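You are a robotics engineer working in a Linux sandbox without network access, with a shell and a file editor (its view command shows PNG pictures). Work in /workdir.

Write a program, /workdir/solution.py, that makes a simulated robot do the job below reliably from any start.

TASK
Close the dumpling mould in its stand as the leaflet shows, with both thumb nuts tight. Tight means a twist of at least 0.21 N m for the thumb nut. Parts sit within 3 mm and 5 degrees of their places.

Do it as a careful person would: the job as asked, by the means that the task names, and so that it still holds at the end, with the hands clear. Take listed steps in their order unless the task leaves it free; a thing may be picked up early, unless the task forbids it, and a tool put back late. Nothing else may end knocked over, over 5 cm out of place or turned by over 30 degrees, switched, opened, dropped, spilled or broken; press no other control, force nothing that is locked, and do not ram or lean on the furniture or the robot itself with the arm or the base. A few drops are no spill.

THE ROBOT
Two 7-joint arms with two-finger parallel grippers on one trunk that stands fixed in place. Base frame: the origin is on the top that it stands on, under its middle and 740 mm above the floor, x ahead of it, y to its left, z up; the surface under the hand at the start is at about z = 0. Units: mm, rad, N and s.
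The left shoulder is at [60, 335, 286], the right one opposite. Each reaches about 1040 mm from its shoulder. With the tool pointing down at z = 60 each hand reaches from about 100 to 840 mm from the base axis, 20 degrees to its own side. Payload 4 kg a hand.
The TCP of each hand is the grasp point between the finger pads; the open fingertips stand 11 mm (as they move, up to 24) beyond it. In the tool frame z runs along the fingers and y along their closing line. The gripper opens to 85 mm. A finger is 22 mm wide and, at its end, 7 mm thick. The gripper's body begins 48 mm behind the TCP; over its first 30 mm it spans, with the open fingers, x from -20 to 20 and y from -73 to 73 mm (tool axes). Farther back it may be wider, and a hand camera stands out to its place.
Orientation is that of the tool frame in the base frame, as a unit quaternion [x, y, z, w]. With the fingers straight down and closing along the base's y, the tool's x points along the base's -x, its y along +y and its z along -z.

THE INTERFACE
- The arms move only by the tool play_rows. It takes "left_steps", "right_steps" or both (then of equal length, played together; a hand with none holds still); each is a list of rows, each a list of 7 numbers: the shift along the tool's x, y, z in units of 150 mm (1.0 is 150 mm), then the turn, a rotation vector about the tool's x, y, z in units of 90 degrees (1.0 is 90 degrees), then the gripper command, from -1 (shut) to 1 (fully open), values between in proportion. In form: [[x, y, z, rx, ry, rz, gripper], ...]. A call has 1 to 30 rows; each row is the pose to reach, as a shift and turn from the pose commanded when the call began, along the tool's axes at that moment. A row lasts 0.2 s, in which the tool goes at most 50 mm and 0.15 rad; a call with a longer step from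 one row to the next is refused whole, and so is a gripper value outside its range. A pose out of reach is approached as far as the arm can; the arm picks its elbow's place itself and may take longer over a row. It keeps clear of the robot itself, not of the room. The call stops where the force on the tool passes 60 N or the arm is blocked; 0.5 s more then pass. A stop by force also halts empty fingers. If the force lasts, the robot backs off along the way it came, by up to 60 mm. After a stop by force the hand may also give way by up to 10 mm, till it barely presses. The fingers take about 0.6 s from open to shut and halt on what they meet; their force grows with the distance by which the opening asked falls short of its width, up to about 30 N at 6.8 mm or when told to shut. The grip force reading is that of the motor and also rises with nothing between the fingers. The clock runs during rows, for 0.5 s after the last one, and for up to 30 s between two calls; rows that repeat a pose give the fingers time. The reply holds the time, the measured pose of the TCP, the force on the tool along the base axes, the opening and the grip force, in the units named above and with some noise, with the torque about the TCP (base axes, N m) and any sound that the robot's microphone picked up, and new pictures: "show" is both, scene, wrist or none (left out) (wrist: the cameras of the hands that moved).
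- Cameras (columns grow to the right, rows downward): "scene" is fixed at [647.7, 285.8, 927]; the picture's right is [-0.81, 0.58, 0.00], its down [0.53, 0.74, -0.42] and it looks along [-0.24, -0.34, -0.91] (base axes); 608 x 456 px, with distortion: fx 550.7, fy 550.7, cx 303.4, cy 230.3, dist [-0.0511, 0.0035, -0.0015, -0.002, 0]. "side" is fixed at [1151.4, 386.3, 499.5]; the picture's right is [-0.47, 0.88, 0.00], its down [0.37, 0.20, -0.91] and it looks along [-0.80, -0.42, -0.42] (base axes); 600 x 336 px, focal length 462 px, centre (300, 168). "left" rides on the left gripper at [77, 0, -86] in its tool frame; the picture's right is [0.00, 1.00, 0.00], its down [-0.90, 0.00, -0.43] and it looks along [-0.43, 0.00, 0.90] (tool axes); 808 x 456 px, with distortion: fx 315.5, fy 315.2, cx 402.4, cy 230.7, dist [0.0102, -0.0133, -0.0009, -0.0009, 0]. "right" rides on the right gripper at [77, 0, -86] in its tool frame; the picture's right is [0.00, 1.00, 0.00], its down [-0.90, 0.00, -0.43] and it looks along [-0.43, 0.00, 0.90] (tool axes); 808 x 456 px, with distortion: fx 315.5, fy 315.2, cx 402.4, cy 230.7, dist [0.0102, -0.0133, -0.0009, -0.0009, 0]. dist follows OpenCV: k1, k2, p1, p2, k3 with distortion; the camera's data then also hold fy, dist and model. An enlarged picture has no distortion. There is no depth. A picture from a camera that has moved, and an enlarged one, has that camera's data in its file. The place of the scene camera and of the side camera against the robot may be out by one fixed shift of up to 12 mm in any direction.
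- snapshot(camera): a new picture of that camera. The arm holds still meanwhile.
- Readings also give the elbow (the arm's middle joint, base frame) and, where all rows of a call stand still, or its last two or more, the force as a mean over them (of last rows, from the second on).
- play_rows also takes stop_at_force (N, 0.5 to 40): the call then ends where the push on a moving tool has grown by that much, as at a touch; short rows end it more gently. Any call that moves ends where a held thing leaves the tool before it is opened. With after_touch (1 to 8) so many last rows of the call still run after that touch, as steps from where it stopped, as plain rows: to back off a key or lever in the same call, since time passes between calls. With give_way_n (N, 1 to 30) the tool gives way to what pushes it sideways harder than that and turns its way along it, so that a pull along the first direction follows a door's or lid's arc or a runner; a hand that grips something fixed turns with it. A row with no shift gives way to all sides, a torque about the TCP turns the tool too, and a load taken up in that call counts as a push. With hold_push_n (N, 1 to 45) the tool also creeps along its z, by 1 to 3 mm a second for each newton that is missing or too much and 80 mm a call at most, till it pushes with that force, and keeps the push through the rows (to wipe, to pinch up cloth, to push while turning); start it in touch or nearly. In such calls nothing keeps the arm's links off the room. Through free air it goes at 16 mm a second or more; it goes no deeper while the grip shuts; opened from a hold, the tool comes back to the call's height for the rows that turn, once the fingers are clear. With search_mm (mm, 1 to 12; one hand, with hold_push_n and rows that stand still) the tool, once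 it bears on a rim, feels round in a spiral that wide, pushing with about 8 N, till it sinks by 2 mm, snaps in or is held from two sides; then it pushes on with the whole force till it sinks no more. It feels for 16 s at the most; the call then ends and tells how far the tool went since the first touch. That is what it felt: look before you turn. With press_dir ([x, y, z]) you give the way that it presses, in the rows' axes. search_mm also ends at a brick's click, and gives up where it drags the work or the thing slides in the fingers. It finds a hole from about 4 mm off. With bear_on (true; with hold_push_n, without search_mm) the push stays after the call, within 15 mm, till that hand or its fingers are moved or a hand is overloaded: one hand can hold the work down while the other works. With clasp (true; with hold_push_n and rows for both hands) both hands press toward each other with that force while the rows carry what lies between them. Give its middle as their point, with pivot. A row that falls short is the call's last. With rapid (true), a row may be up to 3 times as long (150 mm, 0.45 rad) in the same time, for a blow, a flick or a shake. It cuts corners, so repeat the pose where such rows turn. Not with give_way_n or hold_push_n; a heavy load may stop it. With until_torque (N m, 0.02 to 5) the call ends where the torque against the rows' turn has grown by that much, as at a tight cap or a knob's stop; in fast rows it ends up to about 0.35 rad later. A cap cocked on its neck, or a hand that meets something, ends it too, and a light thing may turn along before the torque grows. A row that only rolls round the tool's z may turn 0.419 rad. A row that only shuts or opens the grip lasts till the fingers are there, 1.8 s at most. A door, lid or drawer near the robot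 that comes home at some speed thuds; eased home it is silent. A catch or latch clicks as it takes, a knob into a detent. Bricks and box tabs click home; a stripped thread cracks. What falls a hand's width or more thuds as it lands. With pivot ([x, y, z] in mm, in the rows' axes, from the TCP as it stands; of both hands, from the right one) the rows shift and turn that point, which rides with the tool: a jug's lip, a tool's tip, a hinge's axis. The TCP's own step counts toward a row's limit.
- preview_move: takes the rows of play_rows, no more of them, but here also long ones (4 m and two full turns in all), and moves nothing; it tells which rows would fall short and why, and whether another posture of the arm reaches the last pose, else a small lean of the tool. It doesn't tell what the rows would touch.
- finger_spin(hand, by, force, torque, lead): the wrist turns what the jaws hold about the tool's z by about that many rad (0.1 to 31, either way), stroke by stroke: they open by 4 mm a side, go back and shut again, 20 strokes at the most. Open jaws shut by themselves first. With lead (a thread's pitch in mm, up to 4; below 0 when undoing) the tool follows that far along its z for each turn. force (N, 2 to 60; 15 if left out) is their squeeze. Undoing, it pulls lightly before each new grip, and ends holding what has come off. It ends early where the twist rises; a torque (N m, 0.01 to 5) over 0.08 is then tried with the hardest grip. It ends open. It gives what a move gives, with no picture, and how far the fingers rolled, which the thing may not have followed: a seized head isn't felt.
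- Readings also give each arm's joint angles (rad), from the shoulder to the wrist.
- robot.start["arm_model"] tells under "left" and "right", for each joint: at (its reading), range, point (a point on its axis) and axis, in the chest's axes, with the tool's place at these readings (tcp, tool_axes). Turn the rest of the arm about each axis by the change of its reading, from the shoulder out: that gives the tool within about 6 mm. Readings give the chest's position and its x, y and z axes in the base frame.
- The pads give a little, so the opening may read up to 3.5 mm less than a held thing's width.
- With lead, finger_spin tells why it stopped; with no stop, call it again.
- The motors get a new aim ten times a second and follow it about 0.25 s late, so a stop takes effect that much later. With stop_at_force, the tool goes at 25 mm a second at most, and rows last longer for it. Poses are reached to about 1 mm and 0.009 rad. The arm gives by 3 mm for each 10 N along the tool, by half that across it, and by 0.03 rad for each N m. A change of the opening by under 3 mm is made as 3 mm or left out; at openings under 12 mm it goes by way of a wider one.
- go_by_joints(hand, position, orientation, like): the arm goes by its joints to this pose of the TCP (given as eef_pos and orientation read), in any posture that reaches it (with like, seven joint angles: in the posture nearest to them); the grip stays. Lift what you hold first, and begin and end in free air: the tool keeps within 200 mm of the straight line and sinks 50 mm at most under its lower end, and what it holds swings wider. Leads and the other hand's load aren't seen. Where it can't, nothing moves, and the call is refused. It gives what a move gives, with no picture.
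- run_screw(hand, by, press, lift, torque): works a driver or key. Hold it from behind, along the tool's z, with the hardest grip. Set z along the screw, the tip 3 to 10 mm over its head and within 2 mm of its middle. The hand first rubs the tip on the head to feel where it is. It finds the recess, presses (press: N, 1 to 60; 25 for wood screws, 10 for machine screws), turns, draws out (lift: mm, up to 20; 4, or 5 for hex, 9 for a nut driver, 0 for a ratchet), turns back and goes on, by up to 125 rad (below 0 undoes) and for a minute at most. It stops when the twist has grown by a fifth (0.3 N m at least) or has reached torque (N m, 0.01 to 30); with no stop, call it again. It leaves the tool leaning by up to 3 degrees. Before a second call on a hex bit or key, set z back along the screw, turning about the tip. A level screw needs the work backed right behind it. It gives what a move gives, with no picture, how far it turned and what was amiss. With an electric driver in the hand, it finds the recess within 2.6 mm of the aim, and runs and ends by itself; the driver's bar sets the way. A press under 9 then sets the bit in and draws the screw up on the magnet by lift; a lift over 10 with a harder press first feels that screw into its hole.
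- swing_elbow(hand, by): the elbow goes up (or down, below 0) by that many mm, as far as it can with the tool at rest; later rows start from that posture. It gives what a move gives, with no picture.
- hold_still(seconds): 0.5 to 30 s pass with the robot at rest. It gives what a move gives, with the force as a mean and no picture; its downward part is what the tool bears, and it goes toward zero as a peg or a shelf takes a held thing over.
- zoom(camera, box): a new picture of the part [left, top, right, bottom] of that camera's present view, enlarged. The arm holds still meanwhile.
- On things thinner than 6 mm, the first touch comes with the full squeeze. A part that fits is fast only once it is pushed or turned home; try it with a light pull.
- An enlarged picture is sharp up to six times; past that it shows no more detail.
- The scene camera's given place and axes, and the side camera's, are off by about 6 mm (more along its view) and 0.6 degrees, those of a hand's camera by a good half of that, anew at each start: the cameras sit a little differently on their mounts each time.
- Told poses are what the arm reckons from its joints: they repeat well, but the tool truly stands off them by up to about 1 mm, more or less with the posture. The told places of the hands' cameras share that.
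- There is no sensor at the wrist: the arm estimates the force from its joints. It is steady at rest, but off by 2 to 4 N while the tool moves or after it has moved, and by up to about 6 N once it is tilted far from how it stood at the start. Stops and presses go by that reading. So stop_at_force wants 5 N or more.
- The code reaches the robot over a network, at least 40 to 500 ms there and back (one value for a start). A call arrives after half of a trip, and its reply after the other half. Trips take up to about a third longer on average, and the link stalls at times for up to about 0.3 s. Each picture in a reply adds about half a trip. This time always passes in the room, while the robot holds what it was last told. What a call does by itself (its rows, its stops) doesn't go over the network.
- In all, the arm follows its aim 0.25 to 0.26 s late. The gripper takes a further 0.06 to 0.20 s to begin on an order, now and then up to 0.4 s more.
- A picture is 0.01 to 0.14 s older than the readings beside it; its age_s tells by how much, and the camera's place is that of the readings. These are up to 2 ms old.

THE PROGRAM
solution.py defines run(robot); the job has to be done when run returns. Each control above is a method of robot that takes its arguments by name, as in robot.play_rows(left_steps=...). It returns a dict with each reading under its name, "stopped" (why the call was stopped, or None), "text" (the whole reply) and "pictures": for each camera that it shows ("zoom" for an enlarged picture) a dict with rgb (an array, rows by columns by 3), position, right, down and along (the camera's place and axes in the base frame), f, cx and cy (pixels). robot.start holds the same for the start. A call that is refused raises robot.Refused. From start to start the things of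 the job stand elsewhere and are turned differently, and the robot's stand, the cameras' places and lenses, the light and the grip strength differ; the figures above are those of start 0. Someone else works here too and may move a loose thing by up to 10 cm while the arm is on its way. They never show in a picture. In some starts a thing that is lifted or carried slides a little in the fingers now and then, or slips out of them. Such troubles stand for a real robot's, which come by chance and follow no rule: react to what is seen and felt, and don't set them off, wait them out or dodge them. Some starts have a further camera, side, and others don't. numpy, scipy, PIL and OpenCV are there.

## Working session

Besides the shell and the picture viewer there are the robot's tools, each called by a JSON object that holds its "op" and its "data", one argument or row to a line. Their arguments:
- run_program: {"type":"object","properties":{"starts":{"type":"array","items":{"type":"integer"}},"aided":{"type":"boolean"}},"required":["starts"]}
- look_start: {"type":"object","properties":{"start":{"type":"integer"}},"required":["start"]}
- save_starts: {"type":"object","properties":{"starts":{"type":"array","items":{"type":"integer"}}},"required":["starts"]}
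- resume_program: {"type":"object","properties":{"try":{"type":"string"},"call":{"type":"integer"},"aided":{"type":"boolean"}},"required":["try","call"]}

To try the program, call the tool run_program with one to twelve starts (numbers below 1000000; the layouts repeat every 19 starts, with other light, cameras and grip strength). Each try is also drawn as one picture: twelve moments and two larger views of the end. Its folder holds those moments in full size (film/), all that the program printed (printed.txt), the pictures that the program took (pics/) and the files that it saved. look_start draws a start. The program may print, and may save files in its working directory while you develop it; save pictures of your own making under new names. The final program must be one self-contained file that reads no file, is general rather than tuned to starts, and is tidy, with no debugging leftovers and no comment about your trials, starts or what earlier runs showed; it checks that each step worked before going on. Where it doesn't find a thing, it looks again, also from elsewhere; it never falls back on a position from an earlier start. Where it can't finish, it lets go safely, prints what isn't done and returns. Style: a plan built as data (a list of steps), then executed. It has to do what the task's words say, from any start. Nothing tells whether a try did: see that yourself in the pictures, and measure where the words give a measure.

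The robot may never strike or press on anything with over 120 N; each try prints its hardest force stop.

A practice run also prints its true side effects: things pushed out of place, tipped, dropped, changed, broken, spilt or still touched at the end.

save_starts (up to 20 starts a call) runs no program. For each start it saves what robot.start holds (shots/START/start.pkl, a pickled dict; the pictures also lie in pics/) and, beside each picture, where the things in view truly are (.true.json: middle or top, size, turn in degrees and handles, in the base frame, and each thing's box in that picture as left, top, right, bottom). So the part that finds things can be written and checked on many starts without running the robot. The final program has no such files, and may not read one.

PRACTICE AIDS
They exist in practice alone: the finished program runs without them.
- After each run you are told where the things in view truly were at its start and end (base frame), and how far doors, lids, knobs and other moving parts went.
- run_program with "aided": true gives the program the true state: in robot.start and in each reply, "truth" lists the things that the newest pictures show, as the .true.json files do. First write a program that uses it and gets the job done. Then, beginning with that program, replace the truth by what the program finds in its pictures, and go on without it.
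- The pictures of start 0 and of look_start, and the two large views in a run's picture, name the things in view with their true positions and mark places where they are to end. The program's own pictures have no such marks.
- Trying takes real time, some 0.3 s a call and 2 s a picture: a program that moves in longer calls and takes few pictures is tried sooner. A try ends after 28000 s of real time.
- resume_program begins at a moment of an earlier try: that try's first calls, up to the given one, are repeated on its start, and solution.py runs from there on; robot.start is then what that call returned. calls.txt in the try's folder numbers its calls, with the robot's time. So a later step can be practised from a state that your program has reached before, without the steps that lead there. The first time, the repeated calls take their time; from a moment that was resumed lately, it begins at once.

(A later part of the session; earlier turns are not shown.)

{"op": "resume_program", "data": {
  "try": "009_start16",
  "call": 111,
  "aided": true
}}

```text
start 16: the program ran to its end; ended at 371 s after 183 calls; force stops 0; side effects: none; picture: runs/013_start16/film.png
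truly, at the start (base frame, mm): mould stand middle [426.0, 44.0, 41.0], turned 102.0 degrees; pink mould half middle [406.0, 225.0, 26.0], turned -173.0 degrees; blue mould half middle [406.0, -126.0, 26.0], turned -26.0 degrees; funnel plate middle [449.0, 370.0, 16.0], turned 4.0 degrees; thumb nut middle [227.0, 68.0, 9.0], turned -22.0 degrees; thumb nut middle [285.0, 79.0, 9.0], turned 94.0 degrees; leaflet middle [663.0, 114.0, 133.0], turned -94.0 degrees
truly, at the end (base frame, mm): mould stand middle [426.0, 44.0, 41.0], turned 102.0 degrees; pink mould half middle [428.0, 32.0, 40.0], turned 102.0 degrees; blue mould half middle [423.0, 56.0, 40.0], turned -78.0 degrees; funnel plate middle [426.0, 44.0, 82.0], turned 101.0 degrees; thumb nut middle [227.0, 68.0, 9.0], turned -22.0 degrees; thumb nut middle [436.0, -7.0, 80.0], turned 108.0 degrees; leaflet middle [663.0, 114.0, 133.0], turned -94.0 degrees
3   -7.3  103.2  148.31   0.16] F [0.3, 0.1, 4.7] T [0.07, -0.41, 0.2] gap 29.6 42.2 q7 0.684
    truth [([426.0, 44.0, 41.0], 102.0, 0), ([227.0, 68.0, 9.0], -22.0, 0), ([436.0, -7.0, 80.0], 109.0, 0)]
step 272 353.8 [436.2   -7.2  103.1  146.39   0.47] F [-0.5, 0.7, 7.1] T [0.15, -0.26, 0.05] gap 29.6 41.6 q7 0.723
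step 273 354.6 [436.3   -7.3  102.9  143.89   0.23] F [-0.1, 0.5, 4.9] T [0.01, -0.19, 0.24] gap 30.0 41.8 q7 0.763
step 274 355.5 [436.1   -7.2  102.7  141.57   0.16] F [-2.7, 1.6, 7.9] T [0.04, -0.09, 0.26] gap 30.0 41.7 q7 0.798
step 275 356.4 [436.8   -7.3  102.5  139.14   0.46] F [1.4, 0.5, 4.3] T [-0.19, 0.06, 0.09] gap 30.0 41.3 q7 0.841
    truth [([426.0, 44.0, 41.0], 102.0, 0), ([227.0, 68.0, 9.0], -22.0, 0), ([436.0, -7.0, 80.0], 109.0, 0)]
open 277 358.1 [436.7   -7.2  102.5  139.04   0.46] F [0.0, 1.1, 0.5] T [-0.1, 0.02, -0.22] gap 38.8 0.1 q7 0.843
    truth [([426.0, 44.0, 41.0], 102.0, 0), ([227.0, 68.0, 9.0], -22.0, 0), ([436.0, -7.0, 80.0], 109.0, 0)]
push 6 281 361.7 [436.1   -7.3  104.3  156.93   0.16] F [-1.5, 3.5, 13.6] T [0.01, -0.09, -0.16] gap 30.0 42.3 q7 0.553
step 282 362.5 [436.3   -7.3  104.1  155.29   0.26] F [-0.8, 2.7, 11.4] T [-0.13, 0.05, 0.08] gap 30.0 42.0 q7 0.581
step 283 363.4 [436.4   -7.4  103.8  153.04   0.34] F [-1.1, 2.6, 13.7] T [-0.17, 0.06, 0.19] gap 30.0 42.0 q7 0.62
step 284 364.2 [436.8   -7.3  103.4  150.34   0.26] F [0.7, 2.4, 10.5] T [0.05, 0.03, 0.24] gap 30.0 41.8 q7 0.658
step 285 365.1 [436.8   -7.3  103.2  148.31   0.46] F [1.0, 1.3, 9.7] T [0.13, 0.12, 0.17] gap 30.0 42.3 q7 0.7
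    truth [([426.0, 44.0, 41.0], 102.0, 0), ([227.0, 68.0, 9.0], -22.0, 0), ([437.0, -7.0, 80.0], 108.0, 0)]
step 287 366.1 [436.8   -7.3  103.   146.03   0.46] F [1.0, 1.5, 8.4] T [-0.16, 0.04, 0.28] gap 29.6 42.0 q7 0.74
step 288 367.0 [436.5   -7.3  102.7  144.     0.11] F [1.1, 1.6, 10.5] T [-0.05, 0.23, 0.19] gap 29.6 41.5 q7 0.771
step 289 367.8 [436.5   -7.3  102.5  141.72   0.11] F [1.4, 2.2, 7.9] T [-0.24, -0.28, 0.32] gap 30.0 41.7 q7 0.806
step 290 368.8 [436.5   -7.4  102.2  139.14   0.11] F [0.7, 2.0, 7.6] T [-0.06, -0.12, 0.26] gap 30.0 41.9 q7 0.846
    truth [([426.0, 44.0, 41.0], 102.0, 0), ([227.0, 68.0, 9.0], -22.0, 0), ([436.0, -7.0, 80.0], 108.0, 0)]
open 292 370.4 [436.4   -7.4  102.2  139.04   0.26] F [-0.7, 1.1, 0.8] T [-0.07, -0.12, -0.06] gap 38.8 0.0 q7 0.846
    truth [([426.0, 44.0, 41.0], 102.0, 0), ([227.0, 68.0, 9.0], -22.0, 0), ([436.0, -7.0, 80.0], 108.0, 0)]
cpu 8 calls 294
```

```bash
cd /workdir; grep -A300 "live from" runs/013_start16/printed.txt | cut -c1-200
```

```text
======== live from here
[436.89  -6.61 108.59] [436.13  -5.79 108.59]
stroke 2.4 t0 -0.07 114 158.2 [434.9   -7.9  108.    45.8    0.11] F [-4.0, -0.2, -0.4] T [0.24, -0.01, 0.12] gap 30.0 42.0 q7 1.283
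stroke 4.3 t0 -0.12 116 164.3 [435.2   -7.8  108.2   46.01   0.11] F [-2.6, -1.2, 0.7] T [-0.03, 0.05, 0.03] gap 29.6 42.1 q7 1.26
stroke 6.2 t0 -0.11 118 170.2 [434.8   -7.9  107.4   45.69   0.11] F [-3.4, -2.1, 0.2] T [-0.01, 0.09, 0.01] gap 30.0 41.7 q7 1.237
stroke 8.1 t0 -0.18 120 176.3 [434.7  -8.3 107.2  45.9   0. ] F [-3.4, -1.6, 2.5] T [-0.12, 0.01, -0.03] gap 30.0 42.2 q7 1.213
stroke 10.1 t0 0.07 122 182.2 [435.1   -8.3  106.6   46.31   0.11] F [-3.2, -2.3, 1.0] T [0.05, -0.1, -0.13] gap 29.6 41.8 q7 1.187
stroke 12.0 t0 0.03 124 188.3 [434.9   -8.1  106.2   46.05   0.  ] F [-2.4, -0.3, 1.1] T [-0.47, -0.08, -0.24] gap 30.0 41.6 q7 1.171
stroke 13.9 t0 -0.17 126 194.1 [435.6   -7.8  105.9   45.8    0.11] F [-2.2, -0.3, 0.5] T [-0.03, 0.23, 0.06] gap 30.0 42.4 q7 1.155
stroke 15.8 t0 -0.08 128 200.0 [435.1   -8.2  105.5   46.01   0.  ] F [-4.4, 0.1, 1.8] T [-0.31, -0.2, -0.03] gap 29.6 41.5 q7 1.129
stroke 17.8 t0 -0.09 130 205.6 [434.8   -8.5  105.3   45.9    0.16] F [-3.8, -1.7, 0.0] T [-0.1, -0.26, -0.04] gap 30.0 41.7 q7 1.114
stroke 19.7 t0 -0.07 132 211.7 [435.4  -8.  104.6  45.9   0. ] F [-6.0, 0.6, 0.1] T [-0.2, -0.25, 0.02] gap 30.0 41.5 q7 1.089
stroke 21.6 t0 0.0 134 217.6 [435.    -8.1  104.4   46.05   0.  ] F [-3.8, -2.5, 1.3] T [-0.11, -0.29, -0.07] gap 30.0 42.1 q7 1.066
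stroke 23.5 t0 -0.22 136 224.5 [435.1   -8.2  103.8   45.9    0.11] F [-1.7, -1.3, 0.7] T [0.01, 0.28, -0.09] gap 30.0 41.7 q7 1.045
stroke 25.5 t0 0.1 138 230.2 [435.1   -8.   103.1   46.05   0.  ] F [-1.7, -1.4, -0.1] T [-0.28, -0.1, -0.08] gap 29.6 41.7 q7 1.025
stroke 27.4 t0 0.04 140 235.6 [435.4   -7.9  103.    46.16   0.26] F [-0.9, -0.5, 0.1] T [-0.14, 0.04, -0.14] gap 30.0 42.0 q7 1.005
stroke 29.3 t0 -0.13 142 241.2 [435.6   -7.9  102.8   46.01   0.11] F [-2.3, -0.8, 1.6] T [-0.05, -0.18, 0.06] gap 30.0 41.9 q7 0.988
      [144] STOPPED stopped in row 5 (left hand): the torque grew by the amount asked; the commanded pose is now the measured one
stroke 31.0 t0 -0.25 144 247.4 [435.7   -7.8  102.    57.23   0.11] F [-0.7, 1.8, 0.4] T [-0.22, -0.01, -0.31] gap 29.6 41.6 q7 0.862
stroke 33.0 t0 0.02 146 252.7 [435.5   -7.7  102.1   46.26   0.36] F [-2.5, -1.1, 1.1] T [-0.22, -0.25, -0.1] gap 30.0 41.5 q7 0.935
    truth [([426.0, 44.0, 41.0], 102.0, 0), ([227.0, 68.0, 9.0], -22.0, 0), ([436.0, -7.0, 81.0], 46.0, 0)]
regrip 148
step 33.07 149 257.1 [436.5   -7.5  102.7  149.62   0.36] F [-0.4, -1.1, 0.1] T [-0.22, 0.06, -0.06] gap 29.6 42.1 q7 0.047
step 33.20 150 258.0 [436.4   -7.5  102.7  142.44   0.34] F [-0.8, -0.1, 0.5] T [-0.37, 0.0, -0.16] gap 29.6 41.7 q7 0.145
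     truth [([426.0, 44.0, 41.0], 102.0), ([227.0, 68.0, 9.0], -22.0), ([436.0, -7.0, 81.0], 32.0)]
step 33.32 152 259.1 [436.3   -7.5  102.7  135.59   0.32] F [-0.2, -1.3, 0.7] T [-0.15, -0.23, 0.0] gap 29.6 41.8 q7 0.244
step 33.44 153 259.9 [436.2   -7.5  102.7  128.82   0.36] F [-0.4, -1.2, 0.7] T [-0.16, -0.25, -0.15] gap 29.6 41.5 q7 0.339
     truth [([426.0, 44.0, 41.0], 102.0), ([227.0, 68.0, 9.0], -22.0), ([436.0, -7.0, 81.0], 18.0)]
step 33.56 155 261.0 [436.2   -7.5  102.6  121.85   0.26] F [-0.7, -1.6, 0.9] T [-0.16, -0.12, -0.2] gap 29.6 42.3 q7 0.436
step 33.68 156 261.8 [436.2   -7.6  102.6  115.     0.36] F [0.2, -2.0, 1.5] T [0.05, -0.19, 0.13] gap 29.6 41.2 q7 0.532
     truth [([426.0, 44.0, 41.0], 102.0), ([227.0, 68.0, 9.0], -22.0), ([436.0, -7.0, 81.0], 5.0)]
step 33.80 158 262.9 [436.1   -7.6  102.6  108.14   0.26] F [-1.1, -1.7, 1.3] T [0.02, -0.07, 0.0] gap 29.6 41.7 q7 0.628
step 33.91 159 263.7 [436.1   -7.6  102.6  101.45   0.26] F [-1.2, -3.1, 1.6] T [-0.1, -0.05, -0.13] gap 29.6 41.9 q7 0.723
     truth [([426.0, 44.0, 41.0], 102.0), ([227.0, 68.0, 9.0], -22.0), ([436.0, -7.0, 81.0], -9.0)]
step 34.03 161 264.8 [436.    -7.5  102.5   94.46   0.32] F [-2.1, -1.8, 1.8] T [-0.12, -0.47, -0.11] gap 29.6 41.9 q7 0.822
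step 34.16 162 265.7 [436.    -7.5  102.5   87.57   0.32] F [-3.3, -2.5, 2.5] T [0.02, -0.33, 0.01] gap 29.6 41.6 q7 0.92
     truth [([426.0, 44.0, 41.0], 102.0), ([227.0, 68.0, 9.0], -22.0), ([436.0, -7.0, 81.0], -23.0)]
step 34.28 164 266.8 [436.    -7.5  102.5   80.51   0.26] F [-2.6, -2.3, 2.6] T [0.05, -0.09, -0.12] gap 29.6 41.8 q7 1.019
step 34.40 165 267.6 [436.3   -7.5  102.4   73.49   0.36] F [-1.7, -2.3, 1.7] T [0.01, 0.0, 0.04] gap 29.6 41.6 q7 1.119
     truth [([426.0, 44.0, 41.0], 102.0), ([227.0, 68.0, 9.0], -22.0), ([436.0, -7.0, 81.0], -37.0)]
step 34.52 167 268.7 [436.3   -7.6  102.4   66.74   0.23] F [-2.1, -1.2, 1.7] T [0.14, -0.22, -0.08] gap 29.6 41.7 q7 1.213
step 34.64 168 269.5 [436.3   -7.6  102.3   59.84   0.26] F [-2.8, -1.3, 1.2] T [-0.19, -0.1, -0.11] gap 29.6 42.0 q7 1.306
     truth [([426.0, 44.0, 41.0], 102.0), ([227.0, 68.0, 9.0], -22.0), ([436.0, -7.0, 81.0], -50.0)]
step 34.76 170 270.7 [436.2   -7.5  102.3   52.98   0.26] F [-1.7, -2.0, 1.3] T [-0.15, -0.01, -0.17] gap 29.6 41.4 q7 1.422
step 34.88 171 271.5 [436.2   -7.5  102.3   46.16   0.26] F [-1.5, -3.4, 1.5] T [0.03, 0.12, 0.03] gap 29.6 42.0 q7 1.52
     truth [([426.0, 44.0, 41.0], 102.0), ([227.0, 68.0, 9.0], -22.0), ([436.0, -7.0, 81.0], -64.0)]
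regrip 173
step 35.00 174 276.2 [436.7   -7.3  102.2  149.4    0.23] F [-1.7, 0.6, 0.9] T [-0.11, -0.44, -0.22] gap 30.0 42.1 q7 0.578
step 35.11 175 277.0 [436.7   -7.3  102.2  142.8    0.11] F [0.4, 1.4, 1.1] T [-0.28, 0.03, -0.13] gap 30.0 41.5 q7 0.679
     truth [([426.0, 44.0, 41.0], 102.0), ([227.0, 68.0, 9.0], -22.0), ([436.0, -7.0, 81.0], -78.0)]
step 35.24 177 278.1 [436.7   -7.4  102.2  135.59   0.  ] F [-0.8, 0.9, 0.7] T [-0.22, -0.36, 0.01] gap 30.0 41.9 q7 0.796
step 35.36 178 278.9 [436.7   -7.4  102.1  128.82   0.  ] F [0.0, -2.5, 0.2] T [0.05, -0.23, -0.08] gap 30.0 41.9 q7 0.899
     truth [([426.0, 44.0, 41.0], 102.0), ([227.0, 68.0, 9.0], -22.0), ([436.0, -7.0, 81.0], -92.0)]
step 35.48 180 280.0 [436.6   -7.4  102.1  121.69   0.11] F [-0.4, -2.4, 0.6] T [-0.26, -0.18, 0.01] gap 30.0 41.8 q7 1.007
step 35.60 181 280.8 [436.6   -7.4  102.1  114.91   0.26] F [-1.8, -2.0, 0.8] T [-0.1, -0.29, -0.11] gap 30.0 41.8 q7 1.121
     truth [([426.0, 44.0, 41.0], 102.0), ([227.0, 68.0, 9.0], -22.0), ([436.0, -7.0, 81.0], -106.0)]
step 35.72 183 281.9 [436.6   -7.4  102.1  107.82   0.26] F [-2.2, -1.4, -0.2] T [-0.37, -0.32, -0.08] gap 30.0 41.5 q7 1.225
step 35.84 184 282.7 [436.5   -7.4  102.   101.12   0.32] F [-0.2, -0.6, 0.1] T [-0.45, -0.16, 0.03] gap 30.0 41.3 q7 1.328
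     truth [([426.0, 44.0, 41.0], 102.0), ([227.0, 68.0, 9.0], -22.0), ([436.0, -7.0, 81.0], -120.0)]
step 35.96 186 283.8 [436.5   -7.4  102.    94.13   0.36] F [-1.0, -1.4, 1.5] T [-0.13, -0.05, -0.04] gap 30.0 42.0 q7 1.443
step 36.08 187 284.7 [436.5   -7.4  102.    87.25   0.32] F [0.1, -1.4, 0.1] T [-0.21, -0.12, -0.23] gap 30.0 41.7 q7 1.543
     truth [([426.0, 44.0, 41.0], 102.0), ([227.0, 68.0, 9.0], -22.0), ([436.0, -7.0, 81.0], -133.0)]
step 36.20 189 285.8 [436.5   -7.4  102.    80.51   0.32] F [-3.3, -0.8, 1.8] T [-0.19, -0.14, 0.03] gap 30.0 42.1 q7 1.642
step 36.32 190 286.6 [436.4   -7.3  102.    73.74   0.36] F [-3.1, -0.9, 1.6] T [-0.4, -0.35, -0.2] gap 30.0 42.3 q7 1.756
     truth [([426.0, 44.0, 41.0], 102.0), ([227.0, 68.0, 9.0], -22.0), ([436.0, -7.0, 81.0], -147.0)]
step 36.44 192 287.6 [436.4   -7.4  101.9   66.74   0.26] F [-2.1, -0.9, 0.5] T [-0.44, -0.22, -0.13] gap 30.0 42.1 q7 1.854
step 36.56 193 288.5 [436.4   -7.3  101.9   59.75   0.26] F [-2.1, 0.4, 1.6] T [-0.47, -0.17, -0.27] gap 30.0 42.0 q7 1.957
     truth [([426.0, 44.0, 41.0], 102.0), ([227.0, 68.0, 9.0], -22.0), ([436.0, -7.0, 81.0], -161.0)]
step 36.68 195 289.7 [436.4   -7.3  101.9   52.98   0.26] F [-2.5, -1.2, 2.0] T [-0.07, -0.26, -0.19] gap 30.0 41.9 q7 2.058
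step 36.80 196 290.5 [436.4   -7.3  101.9   46.16   0.32] F [-2.4, -0.6, 2.4] T [-0.16, -0.13, -0.12] gap 30.0 41.7 q7 2.157
     truth [([426.0, 44.0, 41.0], 102.0), ([227.0, 68.0, 9.0], -22.0), ([436.0, -7.0, 81.0], -174.0)]
regrip 198
step 36.92 199 295.6 [436.4   -7.2  101.2  149.4    0.16] F [0.2, -0.1, 1.4] T [-0.11, -0.07, 0.05] gap 30.0 42.1 q7 0.641
step 37.04 200 296.4 [436.4   -7.2  101.2  142.55   0.11] F [0.5, 0.3, 0.8] T [-0.08, 0.1, -0.02] gap 30.0 42.4 q7 0.75
     truth [([426.0, 44.0, 41.0], 102.0), ([227.0, 68.0, 9.0], -22.0), ([436.0, -7.0, 81.0], 172.0)]
step 37.16 202 297.4 [436.4   -7.2  101.2  135.48   0.11] F [0.7, 0.5, 0.9] T [-0.06, 0.04, 0.02] gap 30.0 41.9 q7 0.871
step 37.29 203 298.3 [436.4   -7.2  101.1  128.46   0.11] F [0.0, 1.3, 0.5] T [-0.09, -0.14, -0.05] gap 30.0 42.0 q7 0.981
     truth [([426.0, 44.0, 41.0], 102.0), ([227.0, 68.0, 9.0], -22.0), ([436.0, -7.0, 81.0], 158.0)]
step 37.40 205 299.4 [436.4   -7.2  101.1  121.85   0.11] F [-0.6, 1.6, 2.0] T [-0.19, -0.15, 0.0] gap 30.0 42.3 q7 1.087
step 37.52 206 300.2 [436.4   -7.2  101.1  114.91   0.11] F [-0.6, 1.5, 1.1] T [-0.04, -0.29, -0.18] gap 30.0 42.1 q7 1.204
     truth [([426.0, 44.0, 41.0], 102.0), ([227.0, 68.0, 9.0], -22.0), ([436.0, -7.0, 81.0], 144.0)]
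step 37.64 208 301.2 [436.4   -7.2  101.1  108.3    0.11] F [1.0, 1.3, 0.7] T [-0.17, 0.0, 0.01] gap 30.0 41.6 q7 1.306
step 37.76 209 302.1 [436.4   -7.2  101.   101.45   0.11] F [-2.5, 1.1, 0.6] T [-0.08, -0.24, -0.05] gap 30.0 41.7 q7 1.41
     truth [([426.0, 44.0, 41.0], 102.0), ([227.0, 68.0, 9.0], -22.0), ([436.0, -7.0, 80.0], 131.0)]
step 37.88 211 303.1 [436.4   -7.2  101.    94.62   0.16] F [-0.8, 1.4, 1.8] T [-0.08, -0.32, -0.1] gap 30.0 42.1 q7 1.525
step 37.99 212 304.0 [436.4   -7.3  101.    88.06   0.11] F [-0.6, 0.9, 0.3] T [-0.08, -0.22, 0.22] gap 30.0 41.2 q7 1.625
     truth [([426.0, 44.0, 41.0], 102.0), ([227.0, 68.0, 9.0], -22.0), ([436.0, -7.0, 80.0], 118.0)]
step 38.11 214 305.0 [436.3   -7.3  101.    81.24   0.16] F [0.3, 0.7, -0.3] T [-0.12, 0.03, 0.28] gap 29.6 41.8 q7 1.742
step 38.23 215 305.9 [436.4   -7.2  100.9   74.4    0.16] F [-2.8, 1.8, 1.6] T [-0.26, -0.22, 0.24] gap 30.0 41.9 q7 1.843
     truth [([426.0, 44.0, 41.0], 102.0), ([227.0, 68.0, 9.0], -22.0), ([436.0, -7.0, 80.0], 117.0)]
step 38.35 217 306.9 [436.5   -7.   100.9   67.32   0.  ] F [-0.1, -0.1, 0.7] T [-0.04, -0.09, 0.19] gap 30.0 42.3 q7 1.951
step 38.47 218 307.8 [436.6   -6.8  100.8   60.77   0.11] F [-0.2, 1.2, 0.8] T [-0.1, -0.12, 0.17] gap 29.6 41.5 q7 2.058
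     truth [([426.0, 44.0, 41.0], 102.0), ([227.0, 68.0, 9.0], -22.0), ([436.0, -7.0, 80.0], 115.0)]
step 38.59 220 308.9 [436.7   -6.5  100.7   53.49   0.11] F [-0.2, 1.4, 0.0] T [-0.2, -0.14, 0.08] gap 30.0 41.4 q7 2.168
step 38.72 221 310.4 [436.9   -6.5  100.8   46.31   0.16] F [-0.8, 1.6, 0.3] T [0.0, -0.28, 0.21] gap 29.6 41.4 q7 2.279
     truth [([426.0, 44.0, 41.0], 102.0), ([227.0, 68.0, 9.0], -22.0), ([436.0, -7.0, 80.0], 114.0)]
regrip 223
step 38.83 224 315.5 [436.7   -7.2  101.7  149.87   0.11] F [0.4, 1.5, 0.4] T [-0.53, -0.16, 0.08] gap 29.6 41.6 q7 0.639
step 38.96 225 317.0 [436.6   -7.2  101.7  142.55   0.16] F [-0.4, 1.4, 3.3] T [-0.13, 0.04, 0.06] gap 30.0 41.5 q7 0.763
     truth [([426.0, 44.0, 41.0], 102.0), ([227.0, 68.0, 9.0], -22.0), ([436.0, -7.0, 80.0], 114.0)]
step 39.08 227 318.1 [436.9   -7.4  101.5  135.95   0.23] F [-0.5, 0.1, 3.4] T [-0.29, 0.05, 0.28] gap 29.6 41.8 q7 0.871
step 39.20 228 319.0 [436.7   -7.3  101.3  129.07   0.36] F [0.9, -0.6, 3.1] T [-0.21, 0.22, 0.19] gap 30.0 41.3 q7 0.99
     truth [([426.0, 44.0, 41.0], 102.0), ([227.0, 68.0, 9.0], -22.0), ([436.0, -7.0, 80.0], 114.0)]
step 39.31 230 320.0 [436.1   -6.8  101.3  122.51   0.16] F [-1.7, 1.1, 1.4] T [-0.04, 0.05, 0.23] gap 29.6 42.2 q7 1.091
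step 39.43 231 320.9 [436.5   -7.3  101.1  115.48   0.11] F [-0.7, -0.9, 0.9] T [-0.22, 0.0, 0.17] gap 30.0 41.3 q7 1.197
     truth [([426.0, 44.0, 41.0], 102.0), ([227.0, 68.0, 9.0], -22.0), ([436.0, -7.0, 80.0], 113.0)]
step 39.56 233 322.0 [436.2   -6.9  101.2  108.39   0.26] F [-2.0, 0.0, 0.6] T [-0.13, -0.11, 0.23] gap 30.0 41.2 q7 1.321
step 39.68 234 322.9 [436.7   -7.4  101.   101.45   0.32] F [-2.6, -0.1, -0.1] T [-0.3, -0.3, 0.18] gap 30.0 41.4 q7 1.433
     truth [([426.0, 44.0, 41.0], 102.0), ([227.0, 68.0, 9.0], -22.0), ([436.0, -7.0, 80.0], 113.0)]
step 39.80 236 324.0 [436.4   -6.8  101.1   94.46   0.26] F [-3.7, 0.8, 0.4] T [-0.28, -0.31, 0.01] gap 30.0 41.6 q7 1.539
step 39.91 237 324.9 [436.4   -7.1  100.9   87.89   0.11] F [-0.8, -0.2, 0.3] T [-0.14, 0.16, 0.07] gap 29.6 41.5 q7 1.646
     truth [([426.0, 44.0, 41.0], 102.0), ([227.0, 68.0, 9.0], -22.0), ([436.0, -7.0, 80.0], 112.0)]
step 40.03 239 325.9 [436.2   -7.5  101.    80.99   0.16] F [-2.8, 1.2, 0.6] T [-0.36, 0.02, 0.15] gap 30.0 41.8 q7 1.751
step 40.16 240 326.8 [436.8   -6.5  100.8   73.99   0.32] F [-3.1, 1.4, 1.2] T [-0.16, 0.03, 0.23] gap 29.6 41.5 q7 1.868
     truth [([426.0, 44.0, 41.0], 102.0), ([227.0, 68.0, 9.0], -22.0), ([436.0, -7.0, 80.0], 112.0)]
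step 40.27 242 327.9 [437.    -6.2  100.8   67.32   0.32] F [-1.0, 1.5, 0.0] T [0.02, -0.13, 0.3] gap 30.0 42.1 q7 1.967
step 40.40 243 328.7 [436.7   -6.7  100.7   60.16   0.  ] F [-0.1, 2.1, 0.2] T [-0.17, 0.07, 0.01] gap 29.6 41.5 q7 2.077
     truth [([426.0, 44.0, 41.0], 102.0), ([227.0, 68.0, 9.0], -22.0), ([436.0, -7.0, 80.0], 112.0)]
step 40.51 245 329.8 [436.6   -7.   100.7   53.75   0.11] F [-0.3, 0.0, 1.7] T [0.05, 0.0, 0.23] gap 30.0 41.6 q7 2.182
step 40.64 246 330.6 [436.7   -6.9  100.6   46.41   0.26] F [0.5, -0.1, 0.3] T [0.06, -0.06, 0.07] gap 30.0 42.2 q7 2.292
     truth [([426.0, 44.0, 41.0], 102.0), ([227.0, 68.0, 9.0], -22.0), ([436.0, -7.0, 80.0], 111.0)]
open 248 332.0 [436.7   -6.9  100.6   45.8    0.26] F [0.2, 0.2, 0.5] T [0.01, -0.01, -0.16] gap 38.8 0.1 q7 2.3
    truth [([426.0, 44.0, 41.0], 102.0, 0), ([227.0, 68.0, 9.0], -22.0, 0), ([436.0, -7.0, 80.0], 111.0, 0)]
push 2 251 336.9 [436.9   -7.5  103.6  156.1    0.23] F [-0.8, -2.2, 1.4] T [-0.32, -0.32, 0.05] gap 30.0 41.4 q7 0.546
step 252 337.7 [437.2   -7.5  103.5  154.59   0.23] F [-0.4, -2.1, 2.4] T [-0.32, -0.03, 0.33] gap 30.0 42.4 q7 0.574
step 253 338.6 [437.2   -7.6  103.4  152.09   0.34] F [0.6, -3.0, 4.6] T [-0.19, 0.0, 0.43] gap 30.0 41.6 q7 0.616
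step 254 339.4 [437.4   -7.7  103.3  149.98   0.26] F [-0.1, -3.4, 2.0] T [-0.08, 0.06, 0.23] gap 29.6 41.9 q7 0.651
step 255 340.2 [437.    -7.5  103.2  147.59   0.26] F [-1.0, -2.6, 2.7] T [0.08, -0.08, 0.51] gap 29.6 41.5 q7 0.689
    truth [([426.0, 44.0, 41.0], 102.0, 0), ([227.0, 68.0, 9.0], -22.0, 0), ([436.0, -7.0, 80.0], 111.0, 0)]
step 257 341.3 [436.9   -7.5  103.2  145.31   0.32] F [-0.4, -3.1, 1.2] T [-0.28, -0.08, 0.42] gap 30.0 42.2 q7 0.733
step 258 342.1 [436.9   -7.5  103.1  143.17   0.26] F [-1.4, -2.9, 2.6] T [-0.06, -0.21, 0.24] gap 30.0 41.3 q7 0.77
step 259 343.0 [436.7   -7.4  103.   140.74   0.46] F [-2.0, -1.6, 3.3] T [-0.32, -0.24, 0.23] gap 30.0 42.2 q7 0.808
step 260 343.8 [436.7   -7.4  102.9  138.31   0.11] F [-3.0, -1.8, 2.3] T [-0.01, -0.31, 0.24] gap 30.0 41.6 q7 0.845
    truth [([426.0, 44.0, 41.0], 102.0, 0), ([227.0, 68.0, 9.0], -22.0, 0), ([436.0, -7.0, 80.0], 110.0, 0)]
open 262 345.7 [436.7   -7.3  102.8  138.16   0.11] F [-1.5, 1.4, -0.2] T [-0.04, -0.31, -0.01] gap 38.8 0.1 q7 0.846
    truth [([426.0, 44.0, 41.0], 102.0, 0), ([227.0, 68.0, 9.0], -22.0, 0), ([436.0, -7.0, 80.0], 110.0, 0)]
push 4 266 349.3 [436.4   -7.1  103.9  156.93   0.23] F [-3.1, 2.2, 7.6] T [0.01, -0.26, -0.04] gap 30.0 41.6 q7 0.548
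step 267 350.2 [436.5   -7.2  103.8  155.29   0.26] F [-0.9, 1.5, 6.6] T [-0.09, -0.03, 0.31] gap 30.0 41.7 q7 0.576
step 268 351.0 [436.8   -7.3  103.6  152.93   0.16] F [-0.3, 1.3, 6.7] T [-0.04, -0.33, 0.2] gap 30.0 41.6 q7 0.613
step 269 351.9 [436.6   -7.3  103.4  150.57   0.34] F [-0.8, 1.2, 6.2] T [-0.07, -0.32, 0.04] gap 30.0 41.4 q7 0.651
step 270 352.7 [436.3   -7.3  103.2  148.31   0.16] F [0.3, 0.1, 4.7] T [0.07, -0.41, 0.2] gap 29.6 42.2 q7 0.684
    truth [([426.0, 44.0, 41.0], 102.0, 0), ([227.0, 68.0, 9.0], -22.0, 0), ([436.0, -7.0, 80.0], 109.0, 0)]
step 272 353.8 [436.2   -7.2  103.1  146.39   0.47] F [-0.5, 0.7, 7.1] T [0.15, -0.26, 0.05] gap 29.6 41.6 q7 0.723
step 273 354.6 [436.3   -7.3  102.9  143.89   0.23] F [-0.1, 0.5, 4.9] T [0.01, -0.19, 0.24] gap 30.0 41.8 q7 0.763
step 274 355.5 [436.1   -7.2  102.7  141.57   0.16] F [-2.7, 1.6, 7.9] T [0.04, -0.09, 0.26] gap 30.0 41.7 q7 0.798
step 275 356.4 [436.8   -7.3  102.5  139.14   0.46] F [1.4, 0.5, 4.3] T [-0.19, 0.06, 0.09] gap 30.0 41.3 q7 0.841
    truth [([426.0, 44.0, 41.0], 102.0, 0), ([227.0, 68.0, 9.0], -22.0, 0), ([436.0, -7.0, 80.0], 109.0, 0)]
open 277 358.1 [436.7   -7.2  102.5  139.04   0.46] F [0.0, 1.1, 0.5] T [-0.1, 0.02, -0.22] gap 38.8 0.1 q7 0.843
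    truth [([426.0, 44.0, 41.0], 102.0, 0), ([227.0, 68.0, 9.0], -22.0, 0), ([436.0, -7.0, 80.0], 109.0, 0)]
push 6 281 361.7 [436.1   -7.3  104.3  156.93   0.16] F [-1.5, 3.5, 13.6] T [0.01, -0.09, -0.16] gap 30.0 42.3 q7 0.553
step 282 362.5 [436.3   -7.3  104.1  155.29   0.26] F [-0.8, 2.7, 11.4] T [-0.13, 0.05, 0.08] gap 30.0 42.0 q7 0.581
step 283 363.4 [436.4   -7.4  103.8  153.04   0.34] F [-1.1, 2.6, 13.7] T [-0.17, 0.06, 0.19] gap 30.0 42.0 q7 0.62
step 284 364.2 [436.8   -7.3  103.4  150.34   0.26] F [0.7, 2.4, 10.5] T [0.05, 0.03, 0.24] gap 30.0 41.8 q7 0.658
step 285 365.1 [436.8   -7.3  103.2  148.31   0.46] F [1.0, 1.3, 9.7] T [0.13, 0.12, 0.17] gap 30.0 42.3 q7 0.7
    truth [([426.0, 44.0, 41.0], 102.0, 0), ([227.0, 68.0, 9.0], -22.0, 0), ([437.0, -7.0, 80.0], 108.0, 0)]
step 287 366.1 [436.8   -7.3  103.   146.03   0.46] F [1.0, 1.5, 8.4] T [-0.16, 0.04, 0.28] gap 29.6 42.0 q7 0.74
step 288 367.0 [436.5   -7.3  102.7  144.     0.11] F [1.1, 1.6, 10.5] T [-0.05, 0.23, 0.19] gap 29.6 41.5 q7 0.771
step 289 367.8 [436.5   -7.3  102.5  141.72   0.11] F [1.4, 2.2, 7.9] T [-0.24, -0.28, 0.32] gap 30.0 41.7 q7 0.806
step 290 368.8 [436.5   -7.4  102.2  139.14   0.11] F [0.7, 2.0, 7.6] T [-0.06, -0.12, 0.26] gap 30.0 41.9 q7 0.846
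    truth [([426.0, 44.0, 41.0], 102.0, 0), ([227.0, 68.0, 9.0], -22.0, 0), ([436.0, -7.0, 80.0], 108.0, 0)]
open 292 370.4 [436.4   -7.4  102.2  139.04   0.26] F [-0.7, 1.1, 0.8] T [-0.07, -0.12, -0.06] gap 38.8 0.0 q7 0.846
    truth [([426.0, 44.0, 41.0], 102.0, 0), ([227.0, 68.0, 9.0], -22.0, 0), ([436.0, -7.0, 80.0], 108.0, 0)]
cpu 8 calls 294
```

```bash
cd /workdir/dev; wc -l src/*.py *.py; cat build.sh; cat src/1_geometry.py src/2_shapes.py
```

```text
  167 src/1_geometry.py
  113 src/2_shapes.py
  225 src/3_vision.py
  210 src/4_arms.py
  445 src/5_cell.py
   12 src/6_plan.py
   60 base0.py
   19 base1.py
   37 col.py
   73 devlog.py
  121 dims.py
   21 exp1.py
   20 exp2.py
   37 exp3.py
   30 exp4.py
   56 exp5.py
   12 exp6.py
   49 exp7.py
   49 kin.py
   49 t_fit.py
   20 t_fit2.py
   25 t_fit3.py
   12 t_ik.py
    9 t_list.py
    9 t_log.py
   15 t_misc.py
   21 t_survey.py
   19 util.py
 1935 total
#!/bin/bash
# build.sh [final | dev [extra files]]
cd /workdir/dev; mode=$1; shift
if [ "$mode" = final ]; then cat src/*.py > ../solution.py; else cat src/*.py "$@" devlog.py > ../solution.py; fi
python3 -m py_compile ../solution.py && wc -l ../solution.py; python3 -m pyflakes ../solution.py 2>/dev/null
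"""Close the dumpling mould in its stand and tighten both thumb nuts.

The parts are found by their colours and placed by fitting their outlines to
pictures from the hand cameras, which are first calibrated on the stand.
Lengths are in mm, angles in rad; a pose is a 4 x 4 matrix in the base frame.
"""
import itertools
import math
from collections import namedtuple
from functools import cached_property, lru_cache

import cv2
import numpy as np
from numpy.linalg import inv, norm
from scipy.optimize import least_squares
from scipy.spatial.transform import Rotation

DEG = math.pi / 180
DOWN = np.diag([-1.0, 1.0, -1.0, 1.0])
HALF_TURN = np.diag([-1.0, -1.0, 1.0, 1.0])


class Trouble(Exception):
    """Something went wrong that a fresh attempt at the step may mend."""


# ---------------------------------------------------------------- geometry

def pose(x=0.0, y=0.0, z=0.0, yaw=0.0):
    c, s = math.cos(yaw), math.sin(yaw)
    return np.array([[c, -s, 0, x], [s, c, 0, y], [0, 0, 1, z], [0, 0, 0, 1.0]])


def twist(six):
    """The pose made of a shift and a rotation vector."""
    result = pose(*six[:3])
    result[:3, :3] = Rotation.from_rotvec(six[3:]).as_matrix()
    return result


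def untwist(frame):
    return np.r_[frame[:3, 3], Rotation.from_matrix(frame[:3, :3]).as_rotvec()]


def turn(x=0.0, y=0.0, z=0.0):
    return twist([0, 0, 0, x, y, z])


def apply(frame, points):
    return np.asarray(points, float) @ frame[:3, :3].T + frame[:3, 3]


def wrap(angle):
    return (angle + math.pi) % (2 * math.pi) - math.pi


def yaw_of(frame):
    return math.atan2(frame[1, 0] - frame[0, 1], frame[0, 0] + frame[1, 1])


def tilt_of(frame):
    return math.acos(np.clip(frame[2, 2], -1, 1))


def apart(a, b):
    """Distance between two poses, seen from above."""
    return norm(a[:2, 3] - b[:2, 3])


def ring(x, y, z, radius, count):
    angles = np.arange(count) * 2 * math.pi / count
    return [(x + radius * math.cos(a), y + radius * math.sin(a), z) for a in angles]


def border(half_x, half_y, z, count_x, count_y):
    """Points round a level rectangle."""
    xs, ys = np.linspace(-half_x, half_x, count_x), np.linspace(-half_y, half_y, count_y)
    return [(x, y, z) for x in xs for y in ys if abs(x) == half_x or abs(y) == half_y]


class Solid:
    """An upright box, or the cylinder within it, in the frame of its owner."""

    def __init__(self, xs, ys, zs, cylinder=False):
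        self.low, self.high = np.array([sorted(xs), sorted(ys), sorted(zs)], float).T
        self.middle, self.half = (self.low + self.high) / 2, (self.high - self.low) / 2
        self.cylinder = cylinder

    def grid(self, spacing=1e6):
        """Points all over the surface; with no spacing, the corners."""
        counts = np.ceil(2 * self.half / spacing).astype(int) + 1
        unit = np.array(list(itertools.product(*[np.linspace(-1, 1, n) for n in counts])))
        unit = unit[np.abs(unit).max(1) == 1]
        if self.cylinder and spacing < 1e6:
            unit[:, :2] /= np.maximum(norm(unit[:, :2], axis=1), 1)[:, None]
        return self.middle + unit * self.half

    def distance(self, points):
        out = np.abs(points - self.middle) - self.half
        if self.cylinder:
            out = np.c_[norm(points[:, :2] - self.middle[:2], axis=1) - self.half[0], out[:, 2]]
        return norm(np.maximum(out, 0), axis=1) + np.minimum(out.max(1), 0)

    def hides(self, eye, points):
        rays = points - eye
        rays[np.abs(rays) < 1e-9] = 1e-9
        a, b = (self.low - eye) / rays, (self.high - eye) / rays
        enter, leave = np.minimum(a, b).max(1), np.maximum(a, b).min(1)
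        if self.cylinder:
            offset, flat = eye[:2] - self.middle[:2], (rays[:, :2] ** 2).sum(1)
            nearest = -(rays[:, :2] @ offset) / flat
            chord = nearest ** 2 - (offset @ offset - self.half[0] ** 2) / flat
            chord = np.where(chord > 0, np.sqrt(np.abs(chord)), -1.0)
            enter, leave = np.maximum(enter, nearest - chord), np.minimum(leave, nearest + chord)
        return np.maximum(enter, 0) < np.minimum(leave, 1 - 1.0 / norm(rays, axis=1)) - 0.003


def rod(x, radius, zs):
    return Solid((x - radius, x + radius), (-radius, radius), zs, cylinder=True)


# Edges are arrays whose rows hold a point and the direction of the edge there.

def line(a, b, spacing):
    a, b = np.array(a, float), np.array(b, float)
    length = norm(b - a)
    along = np.linspace(1.5, length - 1.5, max(2, round(length / spacing)))[:, None]
    return np.c_[a + along * (b - a) / length, np.tile((b - a) / length, (len(along), 1))]


def rectangle(x, y, z, half_x, half_y, spacing):
    corners = [(x + i * half_x, y + j * half_y, z) for i, j in ((-1, -1), (1, -1), (1, 1), (-1, 1))]
    return np.vstack([line(corners[k - 1], corners[k], spacing) for k in range(4)])


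def circle(x, z, radius, count):
    out = np.array(ring(0, 0, 0, 1, count))
    return np.c_[out * radius + (x, 0, z), np.cross((0, 0, 1), out)]


def outline(box, rounding, eye, spacing):
    """The silhouette of a box with rounded edges, running anticlockwise as seen."""
    half, lines = box.half - rounding, []
    for k, a, b in itertools.product(range(3), (-1, 1), (-1, 1)):
        along, first, second = np.roll(np.eye(3), -k, axis=0) * [[1], [a], [b]]
        middle = box.middle + (first + second) * half
        sight = eye - middle
        if (sight @ first > rounding) == (sight @ second > rounding):
            continue
        out = np.cross(along, sight)
        out *= np.sign(out @ (first + second)) / norm(out)
        along = along * np.sign(np.cross(along, sight) @ out) * (half[k] - rounding / 2)
        lines.append(line(middle + rounding * out - along, middle + rounding * out + along, spacing))
    return np.vstack(lines)


def flanks(cylinder, eye, spacing):
    """The two straight sides of a cylinder's silhouette."""
    sight = eye[:2] - cylinder.middle[:2]
    spread = math.acos(min(1.0, cylinder.half[0] / norm(sight)))
    lines = []
    for angle in math.atan2(sight[1], sight[0]) + np.array([-spread, spread]):
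        xy = cylinder.middle[:2] + cylinder.half[0] * np.array([math.cos(angle), math.sin(angle)])
        lines.append(line((*xy, cylinder.low[2]), (*xy, cylinder.high[2]), spacing))
    return np.vstack(lines)


# ---------------------------------------------------------------- the things
# Each thing's frame lies in the middle of its underside. The stand's x runs
# from the pink mark to the blue one; a half's x points out of its cavity.

FLOOR, RIM, SHOULDER, STUD_TOP = 14.0, 25.2, 66.0, 82.0
STUD_X, PLATE_THICKNESS, HALF_THICKNESS = 52.0, 6.0, 26.0
LEAFLET_SLANT = 62 * DEG

BASE = Solid((-85, 85), (-60, 60), (0, FLOOR))
BLOCK = Solid((-13, 13), (-26, 26), (0, 52))
SLAB = Solid((-68, 68), (-28, 28), (0, PLATE_THICKNESS))
KNURL = rod(0, 14.6, (5, 17))
STUDS = [rod(x, 4, (SHOULDER, STUD_TOP - 1)) for x in (-STUD_X, STUD_X)]
MARKS = {"pink": (-16, -46), "blue": (16, -46)}

# probes: (colour, weight, points) groups that tell where a thing may be.
# period: the turn after which it looks the same, 0 for a round thing.
Shape = namedtuple("Shape", "name solids edges probes period colour")


def stand_edges(eye):
    edges = [outline(BASE, 4.1, eye, 4), rectangle(0, 0, RIM, 26.8, 26.8, 5),
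             rectangle(0, 0, RIM, 32.7, 32.7, 5)]
    edges += [rectangle(x, y, FLOOR, 13, 8, 3) for x, y in MARKS.values()]
    for stud in STUDS:
        edges += [circle(stud.middle[0], SHOULDER, 8, 20), flanks(stud, eye, 4)]
    return np.vstack(edges)


def half_edges(eye):
    edges = outline(BLOCK, 1.25, eye, 1.5)
    x, y, z = edges[:, 0], np.abs(edges[:, 1]), edges[:, 2]
    return edges[~((x > 11) & (((y < 16) & (z > 50)) | ((y > 18.5) & (y < 24))))]


def plate_edges(eye):
    return np.vstack([rectangle(0, 0, 5.8, 68, 28, 4), circle(-STUD_X, 5.8, 4.9, 24),
                      circle(STUD_X, 5.8, 4.9, 24), circle(0, 32, 21, 20),
                      circle(0, 32, 18, 20), circle(0, 25, 10.9, 20)])


def nut_edges(eye):
    return np.vstack([circle(0, 17.2, 14, 48), circle(0, 17.2, 4.35, 32)])


def half_shape(colour):
    probes = [(colour, 2.0, border(10, 23, 4, 2, 3) + border(10, 23, 49, 2, 2)),
              ("table", 0.3, border(35, 48, 0, 3, 4))]
    return Shape(f"{colour} half", [BLOCK], half_edges, probes, math.pi, colour)


def on_leaflet(xs, heights):
    return [(x, h * math.cos(LEAFLET_SLANT), h * math.sin(LEAFLET_SLANT)) for x in xs for h in heights]


STAND = Shape(
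    "stand",
    [Solid((-82, 82), (-57, 57), (0, FLOOR - 0.5)), Solid((-32.2, 32.2), (-32.2, 32.2), (0, RIM - 0.5))]
    + [rod(x, 7.8, (0, SHOULDER - 0.3)) for x in (-STUD_X, STUD_X)]
    + [rod(x, 3.5, (0, STUD_TOP)) for x in (-STUD_X, STUD_X)],
    stand_edges,
    [("dark", 1.0, border(79, 54, 12, 6, 5)), ("table", 0.7, border(95, 70, 6, 6, 5))],
    math.pi, None)
PINK, BLUE = half_shape("pink"), half_shape("blue")
PLATE = Shape(
    "funnel plate",
    [Solid((-68, 68), (-28, 28), (0, 5.5)), rod(0, 20.7, (0, 24.5))],
    plate_edges,
    [("light", 1.0, border(64, 24, 6, 7, 3)), ("table", 1.0, border(75, 35, 5, 7, 4))],
    math.pi, None)
NUT = Shape(
    "thumb nut", [KNURL, rod(0, 9, (0, 5))], nut_edges,
    [("brass", 1.0, ring(0, 0, 16, 10.5, 12)), ("table", 0.7, ring(0, 0, 10, 23, 12))],
    0, None)
LEAFLET = Shape(
    "leaflet", [Solid((-212, 212), (0, 110), (0, 300))], None,
    [("table", 1.0, [(x, -14, 0) for x in np.linspace(-195, 195, 9)]),
     ("table", 0.3, [(x, y, 0) for x in (-226, 226) for y in (0, 15)]),
     ("light", 1.0, on_leaflet(np.linspace(-198, 198, 9), (12, 146, 262))),
     ("dark", 1.0, on_leaflet((80, 180), (32,)) + on_leaflet((80, 130, 180), (106,))
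      + on_leaflet((-60, 0, 20), (52,)))],
    2 * math.pi, None)

Body = namedtuple("Body", "frame solids")


def body(shape, frame):
    """A thing's solids at its place."""
    if shape is LEAFLET:
        frame = frame @ turn(x=LEAFLET_SLANT - math.pi / 2)
    return Body(frame, shape.solids)


def finger_tip(opening):
    """How far the fingertips stand beyond the TCP."""
    return 24 - 54 * (1 - math.sqrt(1 - ((opening / 2 - 5) / 57) ** 2))


def gripper(opening):
    """The gripper's solids in the tool frame."""
    inner, tip = opening / 2, finger_tip(opening)
    solids = [Solid((-21, 21), (-42, 42), (-80, -47))]
    for side in (-1, 1):
        for half_x, ys, zs in ((11, (0.3, 7.5), (-38, 0)), (9, (7, 14), (-38, -11)),
                               (14, (-2, 24), (-60, -37)), (16, (10, 42), (-85, -44))):
            solids.append(Solid((-half_x, half_x), [side * (inner + y) for y in ys], np.add(zs, tip)))
    return solids


WRIST = [Solid((45, 100), (-25, 25), (-125, -66)), Solid((30, 100), (-50, 50), (-210, -125)),
         rod(0, 55, (-370, -80))]
```

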